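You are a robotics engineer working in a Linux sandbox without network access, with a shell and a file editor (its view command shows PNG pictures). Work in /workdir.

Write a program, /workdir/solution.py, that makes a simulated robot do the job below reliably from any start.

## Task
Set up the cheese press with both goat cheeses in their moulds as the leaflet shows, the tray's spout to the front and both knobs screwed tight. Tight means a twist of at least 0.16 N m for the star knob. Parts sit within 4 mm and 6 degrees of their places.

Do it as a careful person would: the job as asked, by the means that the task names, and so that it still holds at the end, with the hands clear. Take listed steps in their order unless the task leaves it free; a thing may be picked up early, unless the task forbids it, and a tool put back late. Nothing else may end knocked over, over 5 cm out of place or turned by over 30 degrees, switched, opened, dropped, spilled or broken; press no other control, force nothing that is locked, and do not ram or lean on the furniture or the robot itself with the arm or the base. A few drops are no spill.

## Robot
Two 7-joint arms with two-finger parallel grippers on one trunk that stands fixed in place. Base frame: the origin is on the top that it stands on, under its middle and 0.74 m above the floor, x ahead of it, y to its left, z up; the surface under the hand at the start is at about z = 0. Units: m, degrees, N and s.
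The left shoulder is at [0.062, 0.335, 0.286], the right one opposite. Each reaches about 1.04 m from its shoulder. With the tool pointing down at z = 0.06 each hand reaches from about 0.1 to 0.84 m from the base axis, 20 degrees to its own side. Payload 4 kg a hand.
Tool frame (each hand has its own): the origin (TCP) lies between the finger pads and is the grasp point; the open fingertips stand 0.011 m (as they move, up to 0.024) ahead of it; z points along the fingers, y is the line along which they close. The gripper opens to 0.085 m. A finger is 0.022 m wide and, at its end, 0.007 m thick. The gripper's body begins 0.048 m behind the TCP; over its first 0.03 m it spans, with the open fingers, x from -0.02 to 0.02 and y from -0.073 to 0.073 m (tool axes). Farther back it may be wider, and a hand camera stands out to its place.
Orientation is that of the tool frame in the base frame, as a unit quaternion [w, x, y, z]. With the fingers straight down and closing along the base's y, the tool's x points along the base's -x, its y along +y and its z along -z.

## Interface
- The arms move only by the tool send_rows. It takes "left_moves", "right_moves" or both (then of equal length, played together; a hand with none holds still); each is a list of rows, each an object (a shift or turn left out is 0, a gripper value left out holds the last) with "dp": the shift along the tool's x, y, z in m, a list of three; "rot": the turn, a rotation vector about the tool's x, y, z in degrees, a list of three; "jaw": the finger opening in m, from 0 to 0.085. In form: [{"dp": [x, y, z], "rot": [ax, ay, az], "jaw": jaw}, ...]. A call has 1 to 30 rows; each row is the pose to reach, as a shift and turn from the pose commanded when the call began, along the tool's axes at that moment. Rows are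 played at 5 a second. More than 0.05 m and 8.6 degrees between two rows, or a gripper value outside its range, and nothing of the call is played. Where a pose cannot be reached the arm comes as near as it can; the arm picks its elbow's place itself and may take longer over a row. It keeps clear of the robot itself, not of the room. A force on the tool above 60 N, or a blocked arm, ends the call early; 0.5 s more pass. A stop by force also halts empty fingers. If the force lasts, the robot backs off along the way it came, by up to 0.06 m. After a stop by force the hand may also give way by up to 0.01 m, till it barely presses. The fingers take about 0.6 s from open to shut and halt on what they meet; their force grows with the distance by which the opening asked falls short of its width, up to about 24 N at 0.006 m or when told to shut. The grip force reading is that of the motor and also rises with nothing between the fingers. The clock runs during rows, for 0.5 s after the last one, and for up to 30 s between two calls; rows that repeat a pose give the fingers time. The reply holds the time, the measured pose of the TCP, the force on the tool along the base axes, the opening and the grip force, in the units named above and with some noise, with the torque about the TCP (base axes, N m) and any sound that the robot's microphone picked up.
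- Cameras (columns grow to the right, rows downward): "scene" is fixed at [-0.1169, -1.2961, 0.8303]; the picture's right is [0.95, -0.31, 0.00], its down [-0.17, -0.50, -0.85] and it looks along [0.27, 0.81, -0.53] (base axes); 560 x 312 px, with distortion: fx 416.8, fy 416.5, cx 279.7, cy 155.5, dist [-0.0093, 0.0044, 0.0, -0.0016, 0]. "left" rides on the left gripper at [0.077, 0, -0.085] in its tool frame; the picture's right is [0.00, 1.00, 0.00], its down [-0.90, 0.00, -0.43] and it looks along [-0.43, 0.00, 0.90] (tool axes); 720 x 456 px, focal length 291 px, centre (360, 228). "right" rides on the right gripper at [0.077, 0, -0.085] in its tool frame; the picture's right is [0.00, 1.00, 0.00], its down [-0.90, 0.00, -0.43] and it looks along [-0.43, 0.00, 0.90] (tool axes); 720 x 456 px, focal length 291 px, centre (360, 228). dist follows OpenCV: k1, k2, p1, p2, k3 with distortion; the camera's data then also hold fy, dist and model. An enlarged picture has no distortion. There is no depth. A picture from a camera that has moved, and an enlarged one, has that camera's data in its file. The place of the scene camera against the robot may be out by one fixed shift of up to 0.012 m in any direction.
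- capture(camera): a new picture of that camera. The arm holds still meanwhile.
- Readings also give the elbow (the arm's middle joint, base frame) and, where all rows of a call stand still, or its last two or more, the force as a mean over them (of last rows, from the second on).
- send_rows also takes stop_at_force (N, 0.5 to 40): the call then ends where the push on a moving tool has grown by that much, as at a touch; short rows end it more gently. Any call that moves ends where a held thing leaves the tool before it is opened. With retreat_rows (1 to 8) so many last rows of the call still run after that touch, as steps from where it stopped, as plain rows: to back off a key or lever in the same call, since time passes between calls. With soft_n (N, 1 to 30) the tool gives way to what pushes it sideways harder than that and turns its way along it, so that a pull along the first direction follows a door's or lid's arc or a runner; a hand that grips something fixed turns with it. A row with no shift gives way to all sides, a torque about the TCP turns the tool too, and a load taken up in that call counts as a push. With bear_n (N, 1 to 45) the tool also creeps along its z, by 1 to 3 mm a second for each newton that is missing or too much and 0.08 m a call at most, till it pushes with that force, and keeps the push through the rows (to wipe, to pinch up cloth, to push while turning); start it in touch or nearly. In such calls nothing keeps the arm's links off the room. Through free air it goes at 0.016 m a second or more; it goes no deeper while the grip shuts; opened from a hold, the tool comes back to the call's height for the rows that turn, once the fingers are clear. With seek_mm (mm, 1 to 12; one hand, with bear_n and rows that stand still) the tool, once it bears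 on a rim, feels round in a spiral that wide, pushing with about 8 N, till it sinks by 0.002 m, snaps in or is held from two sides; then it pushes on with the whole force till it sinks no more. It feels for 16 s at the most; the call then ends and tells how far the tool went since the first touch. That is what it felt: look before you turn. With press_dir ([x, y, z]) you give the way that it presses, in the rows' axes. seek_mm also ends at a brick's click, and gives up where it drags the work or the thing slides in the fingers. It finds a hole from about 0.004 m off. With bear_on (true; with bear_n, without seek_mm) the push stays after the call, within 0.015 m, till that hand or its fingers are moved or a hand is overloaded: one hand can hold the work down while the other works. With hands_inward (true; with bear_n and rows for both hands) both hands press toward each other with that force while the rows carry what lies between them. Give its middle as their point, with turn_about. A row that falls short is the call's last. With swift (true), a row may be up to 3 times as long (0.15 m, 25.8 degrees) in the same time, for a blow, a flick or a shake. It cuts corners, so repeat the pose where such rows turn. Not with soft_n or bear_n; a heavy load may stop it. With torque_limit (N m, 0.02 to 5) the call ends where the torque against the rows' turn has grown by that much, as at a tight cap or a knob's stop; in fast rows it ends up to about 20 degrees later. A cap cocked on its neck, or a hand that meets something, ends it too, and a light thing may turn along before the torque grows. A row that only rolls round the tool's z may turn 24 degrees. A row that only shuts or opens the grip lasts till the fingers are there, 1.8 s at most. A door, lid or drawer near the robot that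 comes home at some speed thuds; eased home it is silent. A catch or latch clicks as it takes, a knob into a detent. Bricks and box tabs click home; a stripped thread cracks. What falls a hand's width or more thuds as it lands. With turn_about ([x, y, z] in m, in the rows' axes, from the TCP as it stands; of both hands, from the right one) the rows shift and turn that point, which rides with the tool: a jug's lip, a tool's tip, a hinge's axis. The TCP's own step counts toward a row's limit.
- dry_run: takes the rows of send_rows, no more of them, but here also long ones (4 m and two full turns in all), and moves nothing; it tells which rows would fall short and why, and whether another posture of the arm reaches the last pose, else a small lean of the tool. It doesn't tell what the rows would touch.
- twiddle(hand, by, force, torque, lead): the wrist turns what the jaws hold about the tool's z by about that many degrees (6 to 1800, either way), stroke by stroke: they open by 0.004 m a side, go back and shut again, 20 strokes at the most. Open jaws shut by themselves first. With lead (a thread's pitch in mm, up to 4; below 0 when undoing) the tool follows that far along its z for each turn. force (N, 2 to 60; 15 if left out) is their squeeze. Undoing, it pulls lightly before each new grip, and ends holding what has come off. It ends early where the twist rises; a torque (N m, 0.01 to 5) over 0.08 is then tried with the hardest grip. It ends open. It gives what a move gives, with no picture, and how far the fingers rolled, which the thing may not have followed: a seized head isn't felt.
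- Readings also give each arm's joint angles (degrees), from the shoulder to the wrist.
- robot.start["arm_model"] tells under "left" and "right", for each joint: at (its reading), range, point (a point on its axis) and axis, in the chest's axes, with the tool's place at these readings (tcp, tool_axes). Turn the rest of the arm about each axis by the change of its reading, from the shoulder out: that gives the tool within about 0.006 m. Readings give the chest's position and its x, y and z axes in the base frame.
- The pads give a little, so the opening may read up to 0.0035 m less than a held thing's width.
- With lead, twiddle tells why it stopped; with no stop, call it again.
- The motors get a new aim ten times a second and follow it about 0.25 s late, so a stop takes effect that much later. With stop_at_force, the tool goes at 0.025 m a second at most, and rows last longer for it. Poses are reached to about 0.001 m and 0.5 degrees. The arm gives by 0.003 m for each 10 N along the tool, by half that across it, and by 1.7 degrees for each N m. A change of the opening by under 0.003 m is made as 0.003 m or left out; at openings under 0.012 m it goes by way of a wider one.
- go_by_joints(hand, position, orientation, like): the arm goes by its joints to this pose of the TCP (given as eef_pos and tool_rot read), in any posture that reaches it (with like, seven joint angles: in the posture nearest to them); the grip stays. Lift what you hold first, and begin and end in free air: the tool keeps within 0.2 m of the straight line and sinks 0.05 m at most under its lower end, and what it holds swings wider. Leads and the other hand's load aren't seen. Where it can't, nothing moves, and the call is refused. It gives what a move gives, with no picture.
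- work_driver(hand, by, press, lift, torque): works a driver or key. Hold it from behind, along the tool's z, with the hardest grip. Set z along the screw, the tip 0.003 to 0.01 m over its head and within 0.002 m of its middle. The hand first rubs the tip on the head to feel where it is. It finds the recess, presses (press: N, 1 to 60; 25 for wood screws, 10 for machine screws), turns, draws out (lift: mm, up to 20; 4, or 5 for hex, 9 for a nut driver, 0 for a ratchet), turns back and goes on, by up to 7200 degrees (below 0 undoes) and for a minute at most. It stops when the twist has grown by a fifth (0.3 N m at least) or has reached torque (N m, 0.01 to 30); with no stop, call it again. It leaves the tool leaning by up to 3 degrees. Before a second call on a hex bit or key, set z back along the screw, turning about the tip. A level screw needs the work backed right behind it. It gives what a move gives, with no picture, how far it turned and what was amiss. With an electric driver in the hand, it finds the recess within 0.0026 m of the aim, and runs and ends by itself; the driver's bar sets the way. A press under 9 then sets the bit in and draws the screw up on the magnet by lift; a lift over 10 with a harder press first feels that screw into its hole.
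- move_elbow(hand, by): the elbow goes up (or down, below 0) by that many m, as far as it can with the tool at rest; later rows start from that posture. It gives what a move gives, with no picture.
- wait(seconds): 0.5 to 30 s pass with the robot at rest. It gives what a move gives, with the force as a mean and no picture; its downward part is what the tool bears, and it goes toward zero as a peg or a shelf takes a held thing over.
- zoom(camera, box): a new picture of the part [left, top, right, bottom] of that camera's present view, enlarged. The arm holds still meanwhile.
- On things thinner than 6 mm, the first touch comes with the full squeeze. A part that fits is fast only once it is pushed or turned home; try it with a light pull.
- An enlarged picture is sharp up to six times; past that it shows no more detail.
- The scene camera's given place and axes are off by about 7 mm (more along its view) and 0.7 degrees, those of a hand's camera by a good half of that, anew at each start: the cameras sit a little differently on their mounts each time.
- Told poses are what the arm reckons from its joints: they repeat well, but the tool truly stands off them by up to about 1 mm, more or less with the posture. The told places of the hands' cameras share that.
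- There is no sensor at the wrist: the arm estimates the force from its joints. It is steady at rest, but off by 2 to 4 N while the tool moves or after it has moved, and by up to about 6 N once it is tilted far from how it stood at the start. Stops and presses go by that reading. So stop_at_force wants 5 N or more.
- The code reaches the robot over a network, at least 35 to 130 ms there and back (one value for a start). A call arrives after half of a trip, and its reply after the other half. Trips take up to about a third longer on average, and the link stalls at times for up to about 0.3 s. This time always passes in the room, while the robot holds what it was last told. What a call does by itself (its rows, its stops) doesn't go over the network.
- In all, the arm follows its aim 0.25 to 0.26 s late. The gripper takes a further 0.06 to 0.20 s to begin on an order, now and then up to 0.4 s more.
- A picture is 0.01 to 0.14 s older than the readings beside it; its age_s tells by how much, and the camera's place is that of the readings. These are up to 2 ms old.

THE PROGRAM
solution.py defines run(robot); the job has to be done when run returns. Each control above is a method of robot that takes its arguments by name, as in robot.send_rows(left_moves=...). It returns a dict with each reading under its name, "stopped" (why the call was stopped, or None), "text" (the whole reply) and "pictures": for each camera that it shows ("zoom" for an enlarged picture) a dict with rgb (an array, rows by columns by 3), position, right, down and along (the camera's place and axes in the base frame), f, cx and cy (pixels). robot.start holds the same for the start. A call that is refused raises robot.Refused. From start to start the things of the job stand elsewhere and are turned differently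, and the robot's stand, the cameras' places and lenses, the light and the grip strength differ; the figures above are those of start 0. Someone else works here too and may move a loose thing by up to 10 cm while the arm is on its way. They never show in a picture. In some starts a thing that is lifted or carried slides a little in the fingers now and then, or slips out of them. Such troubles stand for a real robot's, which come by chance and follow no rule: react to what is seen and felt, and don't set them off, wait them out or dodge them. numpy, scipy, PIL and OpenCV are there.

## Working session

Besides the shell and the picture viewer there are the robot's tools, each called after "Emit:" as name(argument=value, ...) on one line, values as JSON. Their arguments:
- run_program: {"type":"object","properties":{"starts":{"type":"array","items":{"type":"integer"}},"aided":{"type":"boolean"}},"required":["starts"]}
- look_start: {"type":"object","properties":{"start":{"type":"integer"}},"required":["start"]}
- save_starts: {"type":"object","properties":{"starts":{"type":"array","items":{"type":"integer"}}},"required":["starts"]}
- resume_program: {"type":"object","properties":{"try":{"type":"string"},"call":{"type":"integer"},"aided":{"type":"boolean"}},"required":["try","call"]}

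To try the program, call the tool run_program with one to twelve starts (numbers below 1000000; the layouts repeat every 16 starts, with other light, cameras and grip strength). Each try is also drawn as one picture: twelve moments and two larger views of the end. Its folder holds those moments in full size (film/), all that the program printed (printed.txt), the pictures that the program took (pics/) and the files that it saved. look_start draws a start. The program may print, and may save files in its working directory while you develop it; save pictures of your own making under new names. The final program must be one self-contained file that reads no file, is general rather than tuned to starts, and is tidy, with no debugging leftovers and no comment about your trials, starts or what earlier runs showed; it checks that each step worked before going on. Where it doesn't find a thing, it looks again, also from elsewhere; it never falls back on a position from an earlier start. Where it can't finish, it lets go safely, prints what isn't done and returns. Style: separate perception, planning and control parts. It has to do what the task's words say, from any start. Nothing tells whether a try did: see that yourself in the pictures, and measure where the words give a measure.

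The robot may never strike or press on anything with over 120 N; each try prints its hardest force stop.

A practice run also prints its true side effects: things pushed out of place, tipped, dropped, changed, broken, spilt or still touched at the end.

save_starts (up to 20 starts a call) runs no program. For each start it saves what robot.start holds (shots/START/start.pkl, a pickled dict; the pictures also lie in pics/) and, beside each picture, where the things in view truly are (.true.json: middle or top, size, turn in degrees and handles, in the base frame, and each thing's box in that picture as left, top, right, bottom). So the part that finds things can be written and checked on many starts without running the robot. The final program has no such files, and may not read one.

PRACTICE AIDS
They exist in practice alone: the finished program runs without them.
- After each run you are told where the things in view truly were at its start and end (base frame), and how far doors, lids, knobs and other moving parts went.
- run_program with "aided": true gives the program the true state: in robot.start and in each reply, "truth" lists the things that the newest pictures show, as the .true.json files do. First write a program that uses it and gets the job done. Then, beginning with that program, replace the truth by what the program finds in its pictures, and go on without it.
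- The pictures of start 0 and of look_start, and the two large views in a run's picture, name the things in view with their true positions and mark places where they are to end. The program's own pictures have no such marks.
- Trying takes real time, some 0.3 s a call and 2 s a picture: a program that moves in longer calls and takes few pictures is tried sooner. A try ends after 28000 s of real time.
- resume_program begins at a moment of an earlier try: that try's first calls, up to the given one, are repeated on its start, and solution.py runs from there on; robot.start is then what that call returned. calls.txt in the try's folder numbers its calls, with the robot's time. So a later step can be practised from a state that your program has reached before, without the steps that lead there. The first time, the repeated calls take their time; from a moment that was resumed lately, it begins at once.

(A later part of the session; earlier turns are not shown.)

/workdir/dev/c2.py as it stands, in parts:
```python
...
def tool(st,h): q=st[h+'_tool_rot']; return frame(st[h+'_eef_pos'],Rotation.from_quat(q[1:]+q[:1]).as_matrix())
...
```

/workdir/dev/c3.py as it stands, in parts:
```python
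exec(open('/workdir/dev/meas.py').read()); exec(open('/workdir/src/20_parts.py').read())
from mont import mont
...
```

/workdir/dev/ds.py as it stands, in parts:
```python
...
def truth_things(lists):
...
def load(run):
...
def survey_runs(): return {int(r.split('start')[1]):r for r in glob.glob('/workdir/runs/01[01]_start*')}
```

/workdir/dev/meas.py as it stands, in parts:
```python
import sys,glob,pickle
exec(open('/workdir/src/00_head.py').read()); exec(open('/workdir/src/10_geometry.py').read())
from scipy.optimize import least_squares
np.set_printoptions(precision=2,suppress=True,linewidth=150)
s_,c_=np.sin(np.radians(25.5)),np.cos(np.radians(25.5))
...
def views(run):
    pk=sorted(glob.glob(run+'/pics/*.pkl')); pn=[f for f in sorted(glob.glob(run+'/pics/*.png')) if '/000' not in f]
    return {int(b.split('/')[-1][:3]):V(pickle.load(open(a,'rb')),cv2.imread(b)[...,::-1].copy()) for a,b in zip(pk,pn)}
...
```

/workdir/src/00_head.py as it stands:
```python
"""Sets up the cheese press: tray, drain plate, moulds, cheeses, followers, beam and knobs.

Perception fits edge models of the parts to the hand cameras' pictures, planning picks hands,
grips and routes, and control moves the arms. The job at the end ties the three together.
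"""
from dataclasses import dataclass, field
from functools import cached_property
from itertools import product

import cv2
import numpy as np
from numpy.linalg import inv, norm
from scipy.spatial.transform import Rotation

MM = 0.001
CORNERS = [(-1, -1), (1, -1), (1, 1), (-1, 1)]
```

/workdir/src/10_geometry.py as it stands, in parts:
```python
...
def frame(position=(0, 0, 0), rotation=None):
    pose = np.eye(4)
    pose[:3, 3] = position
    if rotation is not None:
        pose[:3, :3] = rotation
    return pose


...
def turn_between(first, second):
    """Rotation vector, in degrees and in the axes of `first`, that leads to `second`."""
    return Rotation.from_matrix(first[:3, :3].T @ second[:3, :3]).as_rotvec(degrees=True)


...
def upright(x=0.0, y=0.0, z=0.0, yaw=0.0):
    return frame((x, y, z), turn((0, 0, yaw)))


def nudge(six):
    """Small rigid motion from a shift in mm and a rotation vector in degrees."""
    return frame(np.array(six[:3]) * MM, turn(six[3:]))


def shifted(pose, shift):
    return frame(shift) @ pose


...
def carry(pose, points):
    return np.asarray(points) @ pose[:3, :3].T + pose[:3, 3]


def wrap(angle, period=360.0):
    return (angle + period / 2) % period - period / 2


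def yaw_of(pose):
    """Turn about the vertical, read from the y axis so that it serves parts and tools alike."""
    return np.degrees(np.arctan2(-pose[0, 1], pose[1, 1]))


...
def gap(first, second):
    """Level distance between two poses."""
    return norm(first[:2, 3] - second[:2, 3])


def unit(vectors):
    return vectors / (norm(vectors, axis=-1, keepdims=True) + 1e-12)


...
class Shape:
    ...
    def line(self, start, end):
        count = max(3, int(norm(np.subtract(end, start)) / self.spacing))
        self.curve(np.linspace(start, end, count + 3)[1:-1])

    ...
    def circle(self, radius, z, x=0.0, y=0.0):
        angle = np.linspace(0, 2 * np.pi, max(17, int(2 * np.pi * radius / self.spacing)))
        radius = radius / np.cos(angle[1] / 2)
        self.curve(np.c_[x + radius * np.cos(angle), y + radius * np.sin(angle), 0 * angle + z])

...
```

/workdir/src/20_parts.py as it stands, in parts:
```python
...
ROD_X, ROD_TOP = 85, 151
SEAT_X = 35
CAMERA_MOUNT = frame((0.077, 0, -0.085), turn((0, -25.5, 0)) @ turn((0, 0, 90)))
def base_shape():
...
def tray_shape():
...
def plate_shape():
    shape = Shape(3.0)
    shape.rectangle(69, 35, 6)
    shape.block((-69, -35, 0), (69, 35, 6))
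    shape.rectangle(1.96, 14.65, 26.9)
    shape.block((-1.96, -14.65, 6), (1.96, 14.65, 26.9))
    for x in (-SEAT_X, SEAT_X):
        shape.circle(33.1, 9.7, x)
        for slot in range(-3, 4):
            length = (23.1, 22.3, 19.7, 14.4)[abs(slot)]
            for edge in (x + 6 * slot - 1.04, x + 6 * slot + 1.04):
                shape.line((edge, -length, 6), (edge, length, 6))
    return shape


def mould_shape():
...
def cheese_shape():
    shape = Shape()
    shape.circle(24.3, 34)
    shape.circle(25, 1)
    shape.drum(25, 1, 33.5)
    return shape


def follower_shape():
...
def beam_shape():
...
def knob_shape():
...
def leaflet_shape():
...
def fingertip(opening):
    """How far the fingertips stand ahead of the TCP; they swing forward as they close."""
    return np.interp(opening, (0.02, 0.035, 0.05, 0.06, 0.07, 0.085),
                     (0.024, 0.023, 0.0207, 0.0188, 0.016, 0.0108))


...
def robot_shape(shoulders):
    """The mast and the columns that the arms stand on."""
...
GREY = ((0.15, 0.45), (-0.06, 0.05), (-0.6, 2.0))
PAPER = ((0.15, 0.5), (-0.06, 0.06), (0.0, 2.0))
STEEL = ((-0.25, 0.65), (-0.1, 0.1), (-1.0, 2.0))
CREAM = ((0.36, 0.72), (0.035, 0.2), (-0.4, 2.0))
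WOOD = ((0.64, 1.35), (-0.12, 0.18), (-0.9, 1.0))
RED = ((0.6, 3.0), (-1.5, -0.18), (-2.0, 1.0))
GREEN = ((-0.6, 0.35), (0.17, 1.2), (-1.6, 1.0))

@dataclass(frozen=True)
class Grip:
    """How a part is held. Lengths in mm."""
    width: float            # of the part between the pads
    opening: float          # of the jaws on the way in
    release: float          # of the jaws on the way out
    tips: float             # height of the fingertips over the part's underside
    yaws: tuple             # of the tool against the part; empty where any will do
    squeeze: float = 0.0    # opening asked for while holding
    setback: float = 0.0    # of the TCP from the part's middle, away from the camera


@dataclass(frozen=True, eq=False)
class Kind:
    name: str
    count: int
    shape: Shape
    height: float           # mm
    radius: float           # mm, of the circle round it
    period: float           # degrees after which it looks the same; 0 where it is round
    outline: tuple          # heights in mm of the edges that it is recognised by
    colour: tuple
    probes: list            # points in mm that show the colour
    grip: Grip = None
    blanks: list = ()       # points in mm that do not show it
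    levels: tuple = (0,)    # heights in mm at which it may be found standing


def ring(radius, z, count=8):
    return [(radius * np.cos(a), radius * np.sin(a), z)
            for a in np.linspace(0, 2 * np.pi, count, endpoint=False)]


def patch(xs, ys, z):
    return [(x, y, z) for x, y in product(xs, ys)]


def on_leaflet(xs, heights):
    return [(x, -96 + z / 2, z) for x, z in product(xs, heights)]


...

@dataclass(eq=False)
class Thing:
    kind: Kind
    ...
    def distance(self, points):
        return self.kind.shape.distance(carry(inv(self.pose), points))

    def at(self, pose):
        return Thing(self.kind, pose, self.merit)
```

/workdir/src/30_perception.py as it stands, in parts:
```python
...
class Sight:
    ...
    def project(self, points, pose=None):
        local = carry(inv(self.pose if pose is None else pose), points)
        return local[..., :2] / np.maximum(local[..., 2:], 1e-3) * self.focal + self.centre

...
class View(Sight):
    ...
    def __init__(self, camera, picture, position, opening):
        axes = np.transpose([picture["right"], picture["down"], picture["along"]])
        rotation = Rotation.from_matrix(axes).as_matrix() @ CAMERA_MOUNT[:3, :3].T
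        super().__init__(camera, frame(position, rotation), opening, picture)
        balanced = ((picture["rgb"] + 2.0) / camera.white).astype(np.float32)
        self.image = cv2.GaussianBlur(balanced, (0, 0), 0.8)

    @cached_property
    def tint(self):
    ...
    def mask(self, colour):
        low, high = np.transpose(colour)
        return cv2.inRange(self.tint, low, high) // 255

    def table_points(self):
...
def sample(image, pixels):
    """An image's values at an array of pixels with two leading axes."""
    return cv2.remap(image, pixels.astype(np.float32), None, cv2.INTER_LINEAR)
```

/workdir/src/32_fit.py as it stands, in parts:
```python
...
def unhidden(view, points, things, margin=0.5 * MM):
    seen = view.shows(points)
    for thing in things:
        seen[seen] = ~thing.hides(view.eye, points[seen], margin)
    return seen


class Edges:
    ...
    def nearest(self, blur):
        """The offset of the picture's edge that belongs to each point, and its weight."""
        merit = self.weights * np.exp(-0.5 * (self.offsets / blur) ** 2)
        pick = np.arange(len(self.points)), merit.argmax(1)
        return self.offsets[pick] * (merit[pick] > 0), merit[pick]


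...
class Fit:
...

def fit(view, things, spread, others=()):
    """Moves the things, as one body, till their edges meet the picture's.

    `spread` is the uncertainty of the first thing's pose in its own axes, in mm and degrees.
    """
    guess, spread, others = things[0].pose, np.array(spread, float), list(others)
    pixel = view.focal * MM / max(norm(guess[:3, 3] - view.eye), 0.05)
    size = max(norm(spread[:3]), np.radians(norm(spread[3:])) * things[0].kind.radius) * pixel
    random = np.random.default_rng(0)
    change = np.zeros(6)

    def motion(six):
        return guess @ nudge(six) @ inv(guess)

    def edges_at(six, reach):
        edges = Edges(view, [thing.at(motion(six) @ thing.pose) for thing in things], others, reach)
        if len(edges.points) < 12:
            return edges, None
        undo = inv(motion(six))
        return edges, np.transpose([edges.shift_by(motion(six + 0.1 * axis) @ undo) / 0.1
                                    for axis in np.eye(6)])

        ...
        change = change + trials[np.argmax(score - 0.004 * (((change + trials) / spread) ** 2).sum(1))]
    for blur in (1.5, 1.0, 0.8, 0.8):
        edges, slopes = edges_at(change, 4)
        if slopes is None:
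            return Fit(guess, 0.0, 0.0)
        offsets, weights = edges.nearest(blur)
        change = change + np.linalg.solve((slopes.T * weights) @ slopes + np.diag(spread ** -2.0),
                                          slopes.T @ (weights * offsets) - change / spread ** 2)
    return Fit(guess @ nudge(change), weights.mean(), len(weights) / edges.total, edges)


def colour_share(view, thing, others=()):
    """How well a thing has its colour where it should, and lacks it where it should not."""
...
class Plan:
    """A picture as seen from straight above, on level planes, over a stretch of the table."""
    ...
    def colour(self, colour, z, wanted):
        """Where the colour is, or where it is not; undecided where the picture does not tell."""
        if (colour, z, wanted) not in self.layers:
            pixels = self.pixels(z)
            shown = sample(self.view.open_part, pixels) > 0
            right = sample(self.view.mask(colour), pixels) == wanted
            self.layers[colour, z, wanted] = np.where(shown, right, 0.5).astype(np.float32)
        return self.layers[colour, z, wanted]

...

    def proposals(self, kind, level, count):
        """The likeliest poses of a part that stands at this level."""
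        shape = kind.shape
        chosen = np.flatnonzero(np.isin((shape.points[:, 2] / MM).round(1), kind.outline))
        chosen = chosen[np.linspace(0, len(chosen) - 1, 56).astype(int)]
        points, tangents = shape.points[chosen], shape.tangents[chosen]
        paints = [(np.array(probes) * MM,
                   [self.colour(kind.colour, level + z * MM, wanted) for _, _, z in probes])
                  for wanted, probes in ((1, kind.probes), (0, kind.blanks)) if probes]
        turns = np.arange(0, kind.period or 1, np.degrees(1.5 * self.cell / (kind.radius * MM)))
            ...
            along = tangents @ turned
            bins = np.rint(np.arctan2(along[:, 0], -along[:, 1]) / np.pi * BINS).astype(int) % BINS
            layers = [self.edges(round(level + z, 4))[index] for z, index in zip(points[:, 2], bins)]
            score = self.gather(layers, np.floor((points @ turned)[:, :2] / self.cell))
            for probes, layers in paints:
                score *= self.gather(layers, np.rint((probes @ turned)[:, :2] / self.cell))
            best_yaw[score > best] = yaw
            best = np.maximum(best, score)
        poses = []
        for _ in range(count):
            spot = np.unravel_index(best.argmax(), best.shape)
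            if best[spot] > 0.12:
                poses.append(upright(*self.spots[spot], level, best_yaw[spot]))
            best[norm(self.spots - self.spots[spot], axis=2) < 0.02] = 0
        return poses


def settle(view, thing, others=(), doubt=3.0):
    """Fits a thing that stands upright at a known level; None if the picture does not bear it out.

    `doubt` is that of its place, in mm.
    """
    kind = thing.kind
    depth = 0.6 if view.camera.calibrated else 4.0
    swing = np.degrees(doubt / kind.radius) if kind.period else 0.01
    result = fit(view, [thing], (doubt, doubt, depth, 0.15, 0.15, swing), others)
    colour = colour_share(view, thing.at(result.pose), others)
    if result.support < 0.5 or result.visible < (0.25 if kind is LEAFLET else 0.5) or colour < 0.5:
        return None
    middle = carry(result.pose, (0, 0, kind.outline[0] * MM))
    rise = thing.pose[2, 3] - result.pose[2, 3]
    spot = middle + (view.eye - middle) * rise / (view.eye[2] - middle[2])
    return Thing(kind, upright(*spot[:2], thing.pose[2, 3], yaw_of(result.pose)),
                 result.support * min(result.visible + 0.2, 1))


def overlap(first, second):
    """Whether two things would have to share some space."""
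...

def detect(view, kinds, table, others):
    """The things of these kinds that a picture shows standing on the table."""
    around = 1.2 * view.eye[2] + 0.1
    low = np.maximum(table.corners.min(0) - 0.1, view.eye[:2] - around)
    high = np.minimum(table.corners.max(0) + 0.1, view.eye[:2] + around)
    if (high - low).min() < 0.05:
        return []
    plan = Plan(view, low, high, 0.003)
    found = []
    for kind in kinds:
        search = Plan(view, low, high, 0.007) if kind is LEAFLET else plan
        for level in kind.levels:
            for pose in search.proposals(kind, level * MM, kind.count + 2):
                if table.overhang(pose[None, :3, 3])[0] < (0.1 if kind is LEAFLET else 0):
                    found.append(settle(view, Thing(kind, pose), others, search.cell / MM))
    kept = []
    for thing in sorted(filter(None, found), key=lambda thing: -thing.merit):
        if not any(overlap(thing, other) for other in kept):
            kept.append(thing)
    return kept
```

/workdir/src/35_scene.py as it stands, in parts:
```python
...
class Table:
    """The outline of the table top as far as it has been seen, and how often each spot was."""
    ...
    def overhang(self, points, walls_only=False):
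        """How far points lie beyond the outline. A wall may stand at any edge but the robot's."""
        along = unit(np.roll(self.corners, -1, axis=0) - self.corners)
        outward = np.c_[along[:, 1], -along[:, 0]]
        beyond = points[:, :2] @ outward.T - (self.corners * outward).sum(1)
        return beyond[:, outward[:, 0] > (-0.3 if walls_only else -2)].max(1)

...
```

View /workdir/dev/a.png

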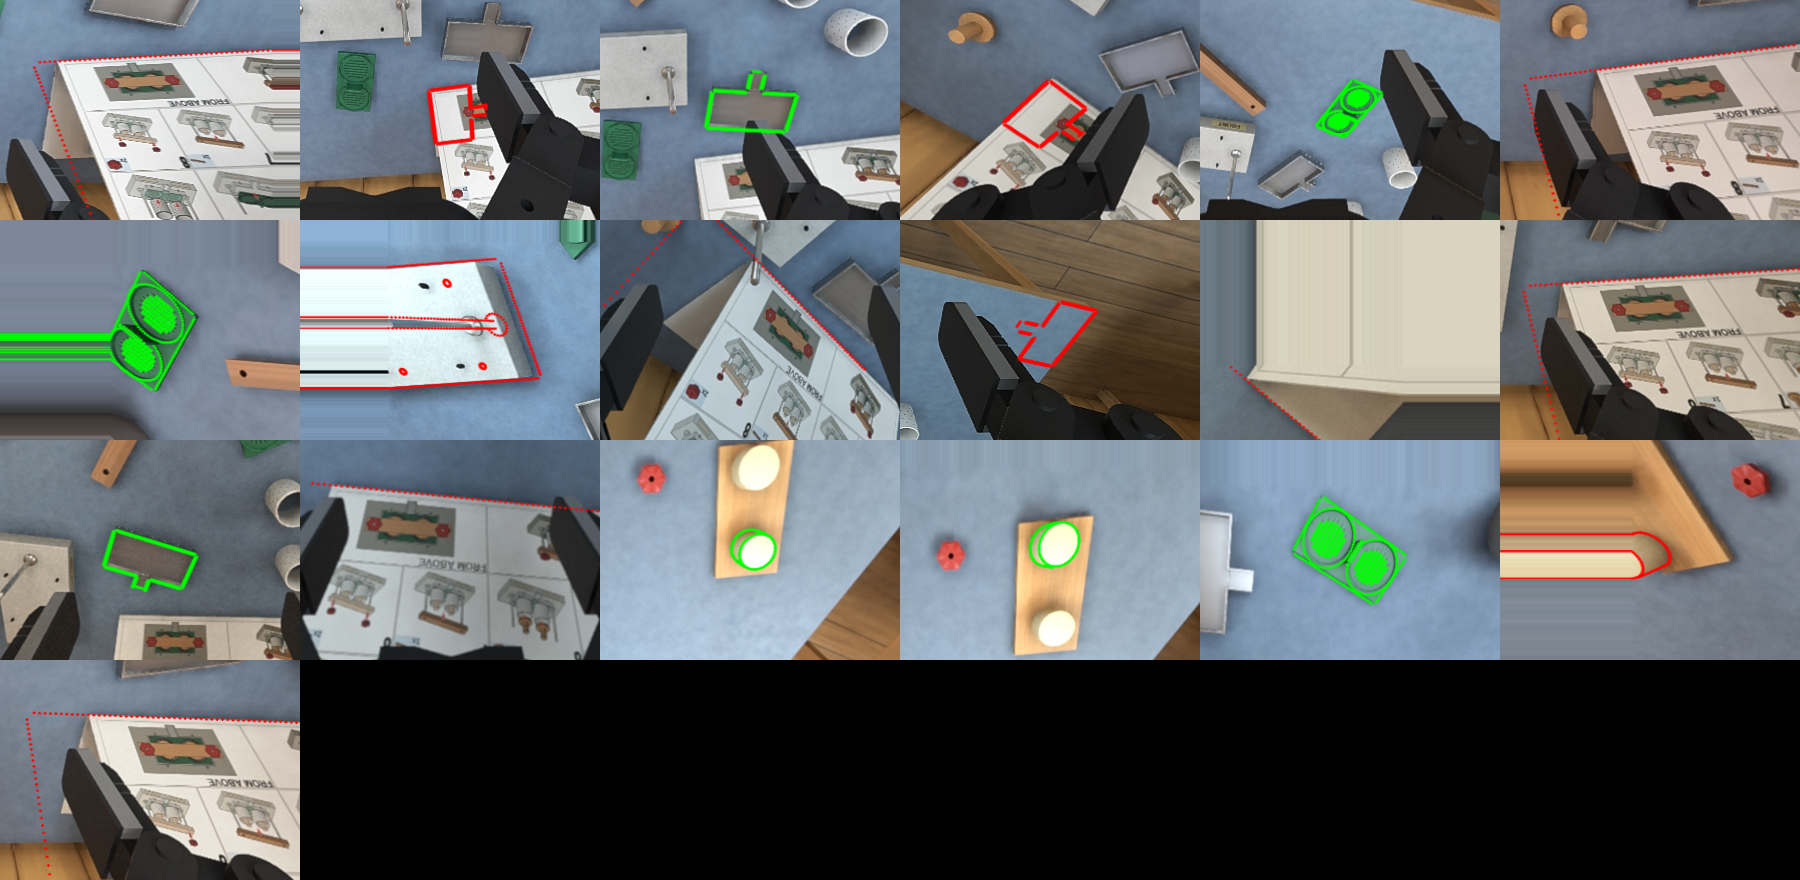

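```bash
cd /workdir; python3 - <<'E'
s=open('src/20_parts.py').read()
s=s.replace('''                shape.line((edge, -length, 6), (edge, length, 6))''','''                shape.line((edge, -length, 6.1), (edge, length, 6.1))''')
s=s.replace('''        shape.circle(33.1, 9.7, x)
        for slot in range(-3, 4):''','''        shape.circle(33.1, 9.7, x)
    shape.spacing = 8.0
    for x in (-SEAT_X, SEAT_X):
        for slot in range(-3, 4):''')
i=s.index('@dataclass(frozen=True)\nclass Grip'); j=s.index('@dataclass(eq=False)\nclass Thing')
s=s[:i]+'''@dataclass(frozen=True)
class Grip:
    """How a part is held and set in. Lengths in mm."""
    width: float            # of the part between the pads
    opening: float          # of the jaws on the way in
    release: float          # of the jaws on the way out
    tips: float             # height of the fingertips over the part's underside
    entry: float            # height over its seat at which the part meets its guides
    yaws: tuple = (0,)      # of the tool against the part
    squeeze: float = 0.0    # opening asked for while holding
    setback: float = 0.0    # of the TCP from the part's middle, away from the camera


@dataclass(frozen=True, eq=False)
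class Kind:
    """A sort of thing. Lengths in mm."""
    name: str
    shape: Shape
    count: int = 1
    height: float = 0.0
    radius: float = 0.0     # of the circle round it
    period: float = 0.0     # degrees after which it looks the same; 0 where it is round
    outline: tuple = ()     # heights of the edges that it is recognised by
    colour: tuple = GREY
    probes: list = ()       # points that show the colour
    blanks: list = ()       # points that do not
    levels: tuple = (0,)    # heights at which it may be found standing
    grip: Grip = None


def ring(radius, z, count=8):
    return [(radius * np.cos(a), radius * np.sin(a), z)
            for a in np.linspace(0, 2 * np.pi, count, endpoint=False)]


def patch(xs, ys, z):
    return [(x, y, z) for x, y in product(xs, ys)]


LEAFLET = Kind("leaflet", leaflet_shape(), height=265, radius=232, period=360, outline=(0,),
               colour=PAPER,
               probes=patch(range(-200, 201, 25), (-90,), 12) + patch((-200, 200), (-66,), 60)
               + patch((-200, 200), (-36,), 120),
               blanks=patch((-235, -222, 222, 235), (-92,), 4) + patch((-150, 0, 150), (-108,), 0))
BASE = Kind("press base", base_shape(), height=151, radius=131, period=180, outline=(30.7,),
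            probes=patch((-104, -80, -35, 35, 80, 104), (-53, 53), 30.7)
            + patch((-104, 104), (-20, 20), 30.7))
TRAY = Kind("tray", tray_shape(), height=17, radius=83, period=360, outline=(17, 12), colour=STEEL,
            probes=patch((-50, 0, 50), (-20, 20), 17),
            grip=Grip(78, 85, 85, tips=4, entry=9, yaws=(0, 180), setback=26))
PLATE = Kind("drain plate", plate_shape(), height=28, radius=78, period=180, outline=(6, 9.7),
             colour=GREEN, probes=patch((-62, -35, 0, 35, 62), (-28, 28), 6),
             grip=Grip(4.5, 30, 20, tips=12, entry=13, yaws=(90,)))
MOULD = Kind("mould", mould_shape(), count=2, height=56, radius=29, outline=(56,),
             probes=ring(27.5, 56), grip=Grip(58, 80, 70, tips=36, entry=6))
CHEESE = Kind("cheese", cheese_shape(), count=2, height=34, radius=25, outline=(34,), colour=CREAM,
              probes=ring(16, 34), levels=(10, 0),
              grip=Grip(50, 70, 58, tips=20, entry=56, squeeze=47.6))
FOLLOWER = Kind("follower", follower_shape(), count=2, height=44, radius=25, outline=(8.7, 44),
                colour=WOOD, probes=ring(19, 8.7), grip=Grip(22, 45, 34, tips=27, entry=22))
BEAM = Kind("beam", beam_shape(), height=18, radius=107, period=180, outline=(18,), colour=WOOD,
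            probes=patch((-96, -65, -30, 0, 30, 65, 96), (-9, 9), 18),
            blanks=patch((-ROD_X, ROD_X), (0,), 18) + patch((-60, 60), (-36, 36), 9),
            grip=Grip(34, 56, 48, tips=4, entry=32))
KNOB = Kind("knob", knob_shape(), count=2, height=18, radius=19, period=60, outline=(16.1,),
            colour=RED, probes=ring(11, 16.1), grip=Grip(37, 56, 48, tips=5, entry=6))
PARTS = (TRAY, PLATE, MOULD, CHEESE, FOLLOWER, BEAM, KNOB)

# For each part: what it is set on, and its seats in that thing's frame, in mm.
SEATS = {
    TRAY: (BASE, [(0, 0, 31)]),
    PLATE: (TRAY, [(0, 0, 4)]),
    MOULD: (PLATE, [(-SEAT_X, 0, 6), (SEAT_X, 0, 6)]),
    CHEESE: (MOULD, [(0, 0, 0)]),
    FOLLOWER: (MOULD, [(0, 0, 34)]),
    BEAM: (BASE, [(0, 0, 119)]),
    KNOB: (BASE, [(-ROD_X, 0, 145), (ROD_X, 0, 145)]),
}


'''+s[j:]
s+='''
    def moved(self, motion):
        return self.at(motion @ self.pose)
'''
open('src/20_parts.py','w').write(s)

s=open('src/30_perception.py').read()
s=s.replace('''        self.image = cv2.GaussianBlur(balanced, (0, 0), 0.8)
''','''        self.image = cv2.GaussianBlur(balanced, (0, 0), 0.8)
        self.glare = (picture["rgb"][..., :2].min(2) > 245).astype(np.uint8)
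''')
s=s.replace('''        return cv2.inRange(self.tint, low, high) // 255
''','''        mask = cv2.inRange(self.tint, low, high) // 255
        return mask | self.glare if colour in (GREY, PAPER, STEEL, CREAM) else mask
''')
open('src/30_perception.py','w').write(s)

s=open('src/32_fit.py').read()
s=s.replace('''def fit(view, things, spread, others=()):
    """Moves the things, as one body, till their edges meet the picture's.

    `spread` is the uncertainty of the first thing's pose in its own axes, in mm and degrees.
    """
    guess, spread, others = things[0].pose, np.array(spread, float), list(others)
''','''def fit(view, things, spread, others=(), pivot=None):
    """Moves the things, as one body, till their edges meet the picture's; fits the first's pose.

    `spread` is the uncertainty, in mm and degrees, in the axes of `pivot` or of the first thing.
    """
    guess, spread, others = things[0].pose, np.array(spread, float), list(others)
    pivot = guess if pivot is None else pivot
''').replace("return guess @ nudge(six) @ inv(guess)","return pivot @ nudge(six) @ inv(pivot)").replace("[thing.at(motion(six) @ thing.pose) for thing in things]","[thing.moved(motion(six)) for thing in things]").replace("Fit(guess @ nudge(change),","Fit(motion(change) @ guess,")
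s=s.replace("np.where(shown, right, 0.5)","np.where(shown, right, 0.75)")
s=s.replace('''    def proposals(self, kind, level, count):
        """The likeliest poses of a part that stands at this level."""''','''    def proposals(self, kind, level, allowed):
        """The likeliest poses, among the allowed spots, of a thing that stands at this level."""''')
s=s.replace('''        poses = []
        for _ in range(count):''','''        best *= allowed
        poses = []
        for _ in range(kind.count + 3):''').replace("< 0.02] = 0","< max(0.02, kind.radius * MM / 3)] = 0")
s=s.replace("if result.support < 0.5 or result.visible < (0.25 if kind is LEAFLET else 0.5) or colour < 0.5:","if result.support < 0.48 or result.visible < 0.25 or colour < 0.5:")
s=s.replace("result.support * min(result.visible + 0.2, 1))","result.support * min(result.visible + 0.2, 1) * min(colour + 0.25, 1))")
i=s.index('def detect(')
s=s[:i]+'''def plan_of(view, table, cell):
    """The stretch of the table that a picture shows well."""
    around = 1.2 * view.eye[2] + 0.1
    low = np.maximum(table.corners.min(0) - 0.12, view.eye[:2] - around)
    high = np.minimum(table.corners.max(0) + 0.12, view.eye[:2] + around)
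    return Plan(view, low, np.maximum(high, low + 0.05), cell)


def detect(plan, kind, table, others):
    """The things of one kind that a picture shows standing on the table, clear of the others."""
    spots = np.c_[plan.spots.reshape(-1, 2), np.full(plan.spots.size // 2, 0.003)]
    allowed = table.overhang(spots) < (0.1 if kind is LEAFLET else 0)
    for other in others:
        near = allowed & (norm(spots[:, :2] - other.pose[:2, 3], axis=1) < other.kind.radius * MM)
        allowed[near] = other.distance(spots[near]) > 0.01
    found = [settle(plan.view, Thing(kind, pose), others, plan.cell / MM) for level in kind.levels
             for pose in plan.proposals(kind, level * MM, allowed.reshape(plan.spots.shape[:2]))]
    kept = []
    for thing in sorted(filter(None, found), key=lambda thing: -thing.merit):
        if (thing.merit > (0.3 if kind is LEAFLET else 0.48)
                and not any(overlap(thing, other) for other in kept + others)):
            kept.append(thing)
    return kept


# ----------------------------------------------------------------------------
# Perception: the camera on its mount, the front of the press, the part in the hand
# ----------------------------------------------------------------------------

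def calibrate(views, thing, others):
    """Works out how a camera sits on its hand from views of one thing. True if they agree."""
    camera = views[0].camera
    prior = np.r_[6, 6, 6, 1, 1, 1, 10, 10, 3, np.full(3 * len(views), 0.25)]
    values = np.r_[camera.correction, np.zeros(len(prior) - 6)]

    def placed(values):
        return thing.pose @ nudge((*values[6:8], 0, 0, 0, values[8]))

    for spread in ((7, 7, 5, 0.5, 0.5, 2), (1, 1, 1, 0.2, 0.2, 0.4)):
        matches = []
        for index, view in enumerate(views):
            result = fit(view, [thing.at(placed(values))], spread, others)
            if result.support > 0.45 and result.visible > 0.3:
                edges = result.edges
                offsets, weights = edges.nearest(0.8)
                matches.append((index, carry(inv(result.pose), edges.points), edges.normals,
                                edges.pixels + offsets[:, None] * edges.normals, weights))
        if len(matches) < 3:
            break

        def misses(values):
            for index, points, normals, pixels, weights in matches:
                eye = shifted(views[index].tool @ CAMERA_MOUNT @ nudge(values[:6]),
                              values[9 + 3 * index:12 + 3 * index] * MM)
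                seen = views[index].project(carry(placed(values), points), eye)
                yield ((seen - pixels) * normals).sum(1) * np.sqrt(weights)

        values = least_squares(lambda values: np.concatenate([*misses(values), values / prior]),
                               values, method="lm").x
        camera.correction = values[:6]
    else:
        _dbg("calibrated", thing.kind.name, len(matches), values.round(2), np.concatenate([*misses(values)]).std())
        camera.calibrated = np.concatenate([*misses(values)]).std() < 0.7 and max(abs(values[9:])) < 2
    if not camera.calibrated:
        camera.correction = np.zeros(6)
    return camera.calibrated


def face_points(base, side):
    """Points on a long face of the base: where its two labels would be, and between them."""
    labels = [(x, side * 62, z) for x, z in product(np.r_[-90:-29:5, 30:91:5], (12, 16, 20))]
    plain = [(x, side * 62, z) for x, z in product(np.r_[-16:17:4, -108, 108], (12, 16, 20))]
    return [carry(base.pose, np.array(points) * MM) for points in (labels, plain)]


def face_in_view(sight, base, side, others):
    """How squarely and how wholly a long face shows, from 0 to 1."""
    labels, plain = face_points(base, side)
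    facing = side * unit(sight.eye - labels.mean(0)) @ base.pose[:3, 1]
    return facing * min(unhidden(sight, points, others, 3 * MM).mean() for points in (labels, plain))


def has_labels(view, base, side, others):
    """Whether this long face carries the brass labels; None if the picture does not tell."""
    if face_in_view(view, base, side, others) < 0.25:
        return None
    labels, plain = (sample(view.tint, view.project(points[unhidden(view, points, others, 3 * MM)])[None])[0, :, 0]
                     for points in face_points(base, side))
    low, high = np.percentile(labels, (25, 75)) - np.median(plain)
    _dbg("labels", side, low, high, np.median(plain))
    return True if low > 0.2 else False if max(abs(low), abs(high)) < 0.12 else None


def held_pose(view, load):
    """The pose in the tool frame of the part in the fingers; None if it is not seen there."""
    guess = load.moved(view.tool)
    pads = view.tool @ frame((0, 0, fingertip(load.kind.grip.width * MM) - 0.007))
    roll = 6 if load.kind is KNOB else 0.5
    firm, *slid = (fit(view, [guess], spread, pivot=pads) for spread in (
        (1, 0.5, 0.7, 0.3, 0.7, roll), (3, 0.5, 3, 0.4, 4, roll), (6, 0.5, 5, 0.4, 10, roll)))
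    best = max(slid, key=lambda result: result.support)
    best = best if best.support > firm.support + 0.05 else firm
    _dbg("held", load.kind.name, [round(r.support, 2) for r in (firm, *slid)], round(best.visible, 2), round(colour_share(view, guess.at(best.pose)), 2), ((inv(view.tool) @ best.pose)[:3, 3] / MM - load.pose[:3, 3] / MM).round(2), (view.tool[:3, :3].T @ guess.pose[:3, :3] @ turn_between(guess.pose, best.pose)).round(2))
    if best.support < 0.42 or colour_share(view, guess.at(best.pose)) < 0.5:
        return None
    return inv(view.tool) @ best.pose
'''
open('src/32_fit.py','w').write(s)
s=open('src/00_head.py').read()
s=s.replace("from scipy.spatial","from scipy.optimize import least_squares\nfrom scipy.spatial").replace("import dataclass, field","import dataclass")
open('src/00_head.py','w').write(s)
E
cat >> src/35_scene.py <<'E'


class Scene:
    """What is known of the table and of everything on it."""

    def __init__(self, shoulders):
        self.table = Table(shoulders)
        self.robot = Thing(Kind("robot", robot_shape(shoulders), radius=450), np.eye(4))
        self.leaflet = None
        self.base = None
        self.base_fixed = False
        self.loose = []
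        self.fitted = []

    @property
    def press(self):
        return [self.base] + self.fitted if self.base else []

    @property
    def fixtures(self):
        return [self.robot] + [self.leaflet] * bool(self.leaflet)

    def things(self, *without):
        return [thing for thing in self.fixtures + self.press + self.loose if thing not in without]

    def of_kind(self, kind):
        return [thing for thing in self.loose if thing.kind is kind]

    def wanted(self, kind):
        return kind.count - sum(thing.kind is kind for thing in self.fitted)

    def complete(self):
        return bool(self.base) and all(len(self.of_kind(kind)) >= self.wanted(kind) for kind in PARTS)

    def absorb(self, view):
        """Takes in a picture from well above the table."""
        self.table.absorb(view)
        plan = plan_of(view, self.table, 0.003)
        for leaflet in detect(plan_of(view, self.table, 0.006), LEAFLET, self.table, [self.robot]):
            if leaflet.merit > (self.leaflet.merit if self.leaflet else 0):
                self.leaflet = leaflet
        if self.base_fixed:
            self.track_press(view)
        else:
            for base in detect(plan, BASE, self.table, self.fixtures):
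                if base.merit > (self.base.merit - 0.05 if self.base else 0):
                    self.base = base
        standing = self.fixtures + self.press
        self.loose = [thing for thing in self.loose if not self.gone(view, thing)
                      and not any(overlap(thing, other) for other in standing)]
        for kind in filter(self.wanted, PARTS):
            for new in detect(plan, kind, self.table, standing):
                rivals = [old for old in self.loose if overlap(old, new)]
                if all(new.merit > old.merit - 0.1 * (old.kind is kind) for old in rivals):
                    self.loose = [old for old in self.loose if old not in rivals] + [new]

    def gone(self, view, thing):
        """Whether a picture has a clear view of a thing's place and does not show it there."""
        others = self.things(thing)
        outline = carry(thing.pose, thing.kind.shape.points)
        return (gap(thing.pose, view.pose) < 0.9 * view.eye[2]
                and unhidden(view, outline, others, 5 * MM).mean() > 0.85
                and settle(view, thing, others, 6.0) is None)

    def track_press(self, view, carried=()):
        """Measures the press anew, searching round about if it has moved. True if it was seen."""
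        others = self.fixtures + self.loose + list(carried)
        doubt = 1.5 if view.camera.calibrated else 6.0
        result = fit(view, self.press, (doubt, doubt, doubt / 2, 0.1, 0.1, doubt / 3), others)
        _dbg("press", round(result.support, 2), round(result.visible, 2), (result.pose[:3, 3] / MM).round(1), round(yaw_of(result.pose), 2))
        if result.visible < 0.15:
            return False
        if result.support < 0.5:
            plan = plan_of(view, self.table, 0.003)
            near = norm(plan.spots - self.base.pose[:2, 3], axis=2) < 0.15
            for pose in [self.base.pose] + plan.proposals(BASE, 0.0, near):
                motion = facing(pose, yaw_of(self.base.pose), BASE) @ inv(self.base.pose)
                other = fit(view, [thing.moved(motion) for thing in self.press],
                            (4, 4, doubt / 2, 0.1, 0.1, 2), others)
                if other.visible > 0.15 and other.support > result.support + 0.05:
                    result = other
        if result.support < 0.42:
            return False
        if view.camera.calibrated or gap(result.pose, self.base.pose) > 0.015:
            motion = upright(*result.pose[:2, 3], 0, yaw_of(result.pose)) @ inv(self.base.pose)
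            for thing in self.press:
                thing.pose = motion @ thing.pose
        return True
E
python3 - <<'E'
s=open('/workdir/src/20_parts.py').read()
s+='''

def facing(pose, yaw, kind):
    """A part's pose, turned as near to this yaw as its symmetry allows."""
    change = wrap(yaw - yaw_of(pose))
    if kind.period > 90:
        change = kind.period * round(change / kind.period)
    return pose @ upright(yaw=change)
'''
open('/workdir/src/20_parts.py','w').write(s)
E
cat > dev/t3.py <<'E'
exec(open('/workdir/dev/ds.py').read())
def _dbg(*a): LOG.append(' '.join(f'{x:.2f}' if isinstance(x,float) else str(x) for x in a))
ims=[]
SH=[np.array([.06,.33]),np.array([.06,-.33])]
for s,run in sorted(survey_runs().items()):
    if len(sys.argv)>1 and str(s) not in sys.argv[1:]: continue
    st,cams,V=load(run); TT=truth_things([v.st.get('truth') for v in V.values()]); LOG=[]
    sc=Scene(SH); sc.table.absorb(V[-1]); sc.table.absorb(V[0]); t0=time.time(); done=None
    for n,v in V.items():
        sc.absorb(v); bad=[]
        if done is None and sc.complete(): done=n
        for t in sc.things(sc.robot):
            C=[x for x in TT if x.kind is t.kind]
            if not C:
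                if n==9: print('  notruth',t.kind.name,t.pose[:2,3],round(yaw_of(t.pose)),round(t.merit,2))
                continue
            m=min(C,key=lambda x:gap(x.pose,t.pose)); d=gap(m.pose,t.pose); a=abs(wrap(yaw_of(m.pose)-yaw_of(t.pose),t.kind.period or 1))
            if n>0 and not(d<.02 and (a<6 or t.kind is KNOB)): print('  FALSE',s,n,t.kind.name,t.pose[:2,3],round(d*1000),round(a),round(t.merit,2))
    B=[x for x in TT if x.kind is BASE][0]
    for n,v in V.items():
        b=settle(v,B,[sc.robot],6)
        if b:
            for side in(-1,1): has_labels(v,b,side,sc.things(sc.base))
    print(s,round(time.time()-t0,1),'complete at',done,'leaflet',sc.leaflet and round(sc.leaflet.merit,2),'missing:',[k.name for k in PARTS if len(sc.of_kind(k))<k.count],LOG)
E
timeout 570 python3 dev/t3.py
```

```text
0 20.4 complete at 3 leaflet 0.63 missing: [] ['labels 1 -0.05 0.03 0.16894402']
  notruth leaflet [0.24 0.54] -135 0.59
1 19.2 complete at 3 leaflet 0.59 missing: [] ['labels -1 0.22 0.33 0.280372']
2 19.0 complete at 9 leaflet 0.66 missing: [] []
3 19.4 complete at 6 leaflet 0.56 missing: [] []
4 18.1 complete at 3 leaflet 0.64 missing: [] ['labels -1 0.33 0.39 0.3029118']
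5 20.5 complete at 6 leaflet 0.64 missing: [] ['labels 1 -0.04 0.01 0.2409952']
  notruth leaflet [0.81 0.13] -143 0.45
6 21.5 complete at 6 leaflet 0.45 missing: [] ['labels -1 0.10 0.35 0.3091582', 'labels -1 0.12 0.34 0.3165407']
7 20.6 complete at 9 leaflet 0.66 missing: [] []
  FALSE 8 3 leaflet [0.69 0.01] 67 0 0.4
  FALSE 8 6 leaflet [0.3  0.53] 639 6 0.59
  FALSE 8 9 leaflet [0.3  0.53] 639 6 0.59
8 18.0 complete at None leaflet 0.59 missing: ['follower'] ['labels -1 0.26 0.33 0.30754408']
9 19.2 complete at None leaflet 0.64 missing: ['drain plate'] []
  FALSE 10 3 leaflet [0.71 0.22] 64 0 0.53
  FALSE 10 6 leaflet [0.71 0.22] 64 0 0.53
  FALSE 10 9 leaflet [0.71 0.22] 64 0 0.53
10 19.4 complete at 6 leaflet 0.53 missing: [] ['labels -1 0.30 0.37 0.29951233']
  notruth leaflet [0.87 0.16] -137 0.58
11 18.9 complete at 6 leaflet 0.58 missing: [] ['labels 1 -0.01 0.00 0.31460792', 'labels -1 0.22 0.30 0.37280542', 'labels 1 -0.01 0.02 0.28580666']
12 19.1 complete at 6 leaflet 0.58 missing: [] ['labels -1 0.20 0.31 0.25010914']
13 19.1 complete at 9 leaflet 0.57 missing: [] ['labels -1 0.19 0.30 0.24211481']
14 18.6 complete at 9 leaflet 0.66 missing: [] []
15 18.4 complete at 9 leaflet 0.64 missing: [] []
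```

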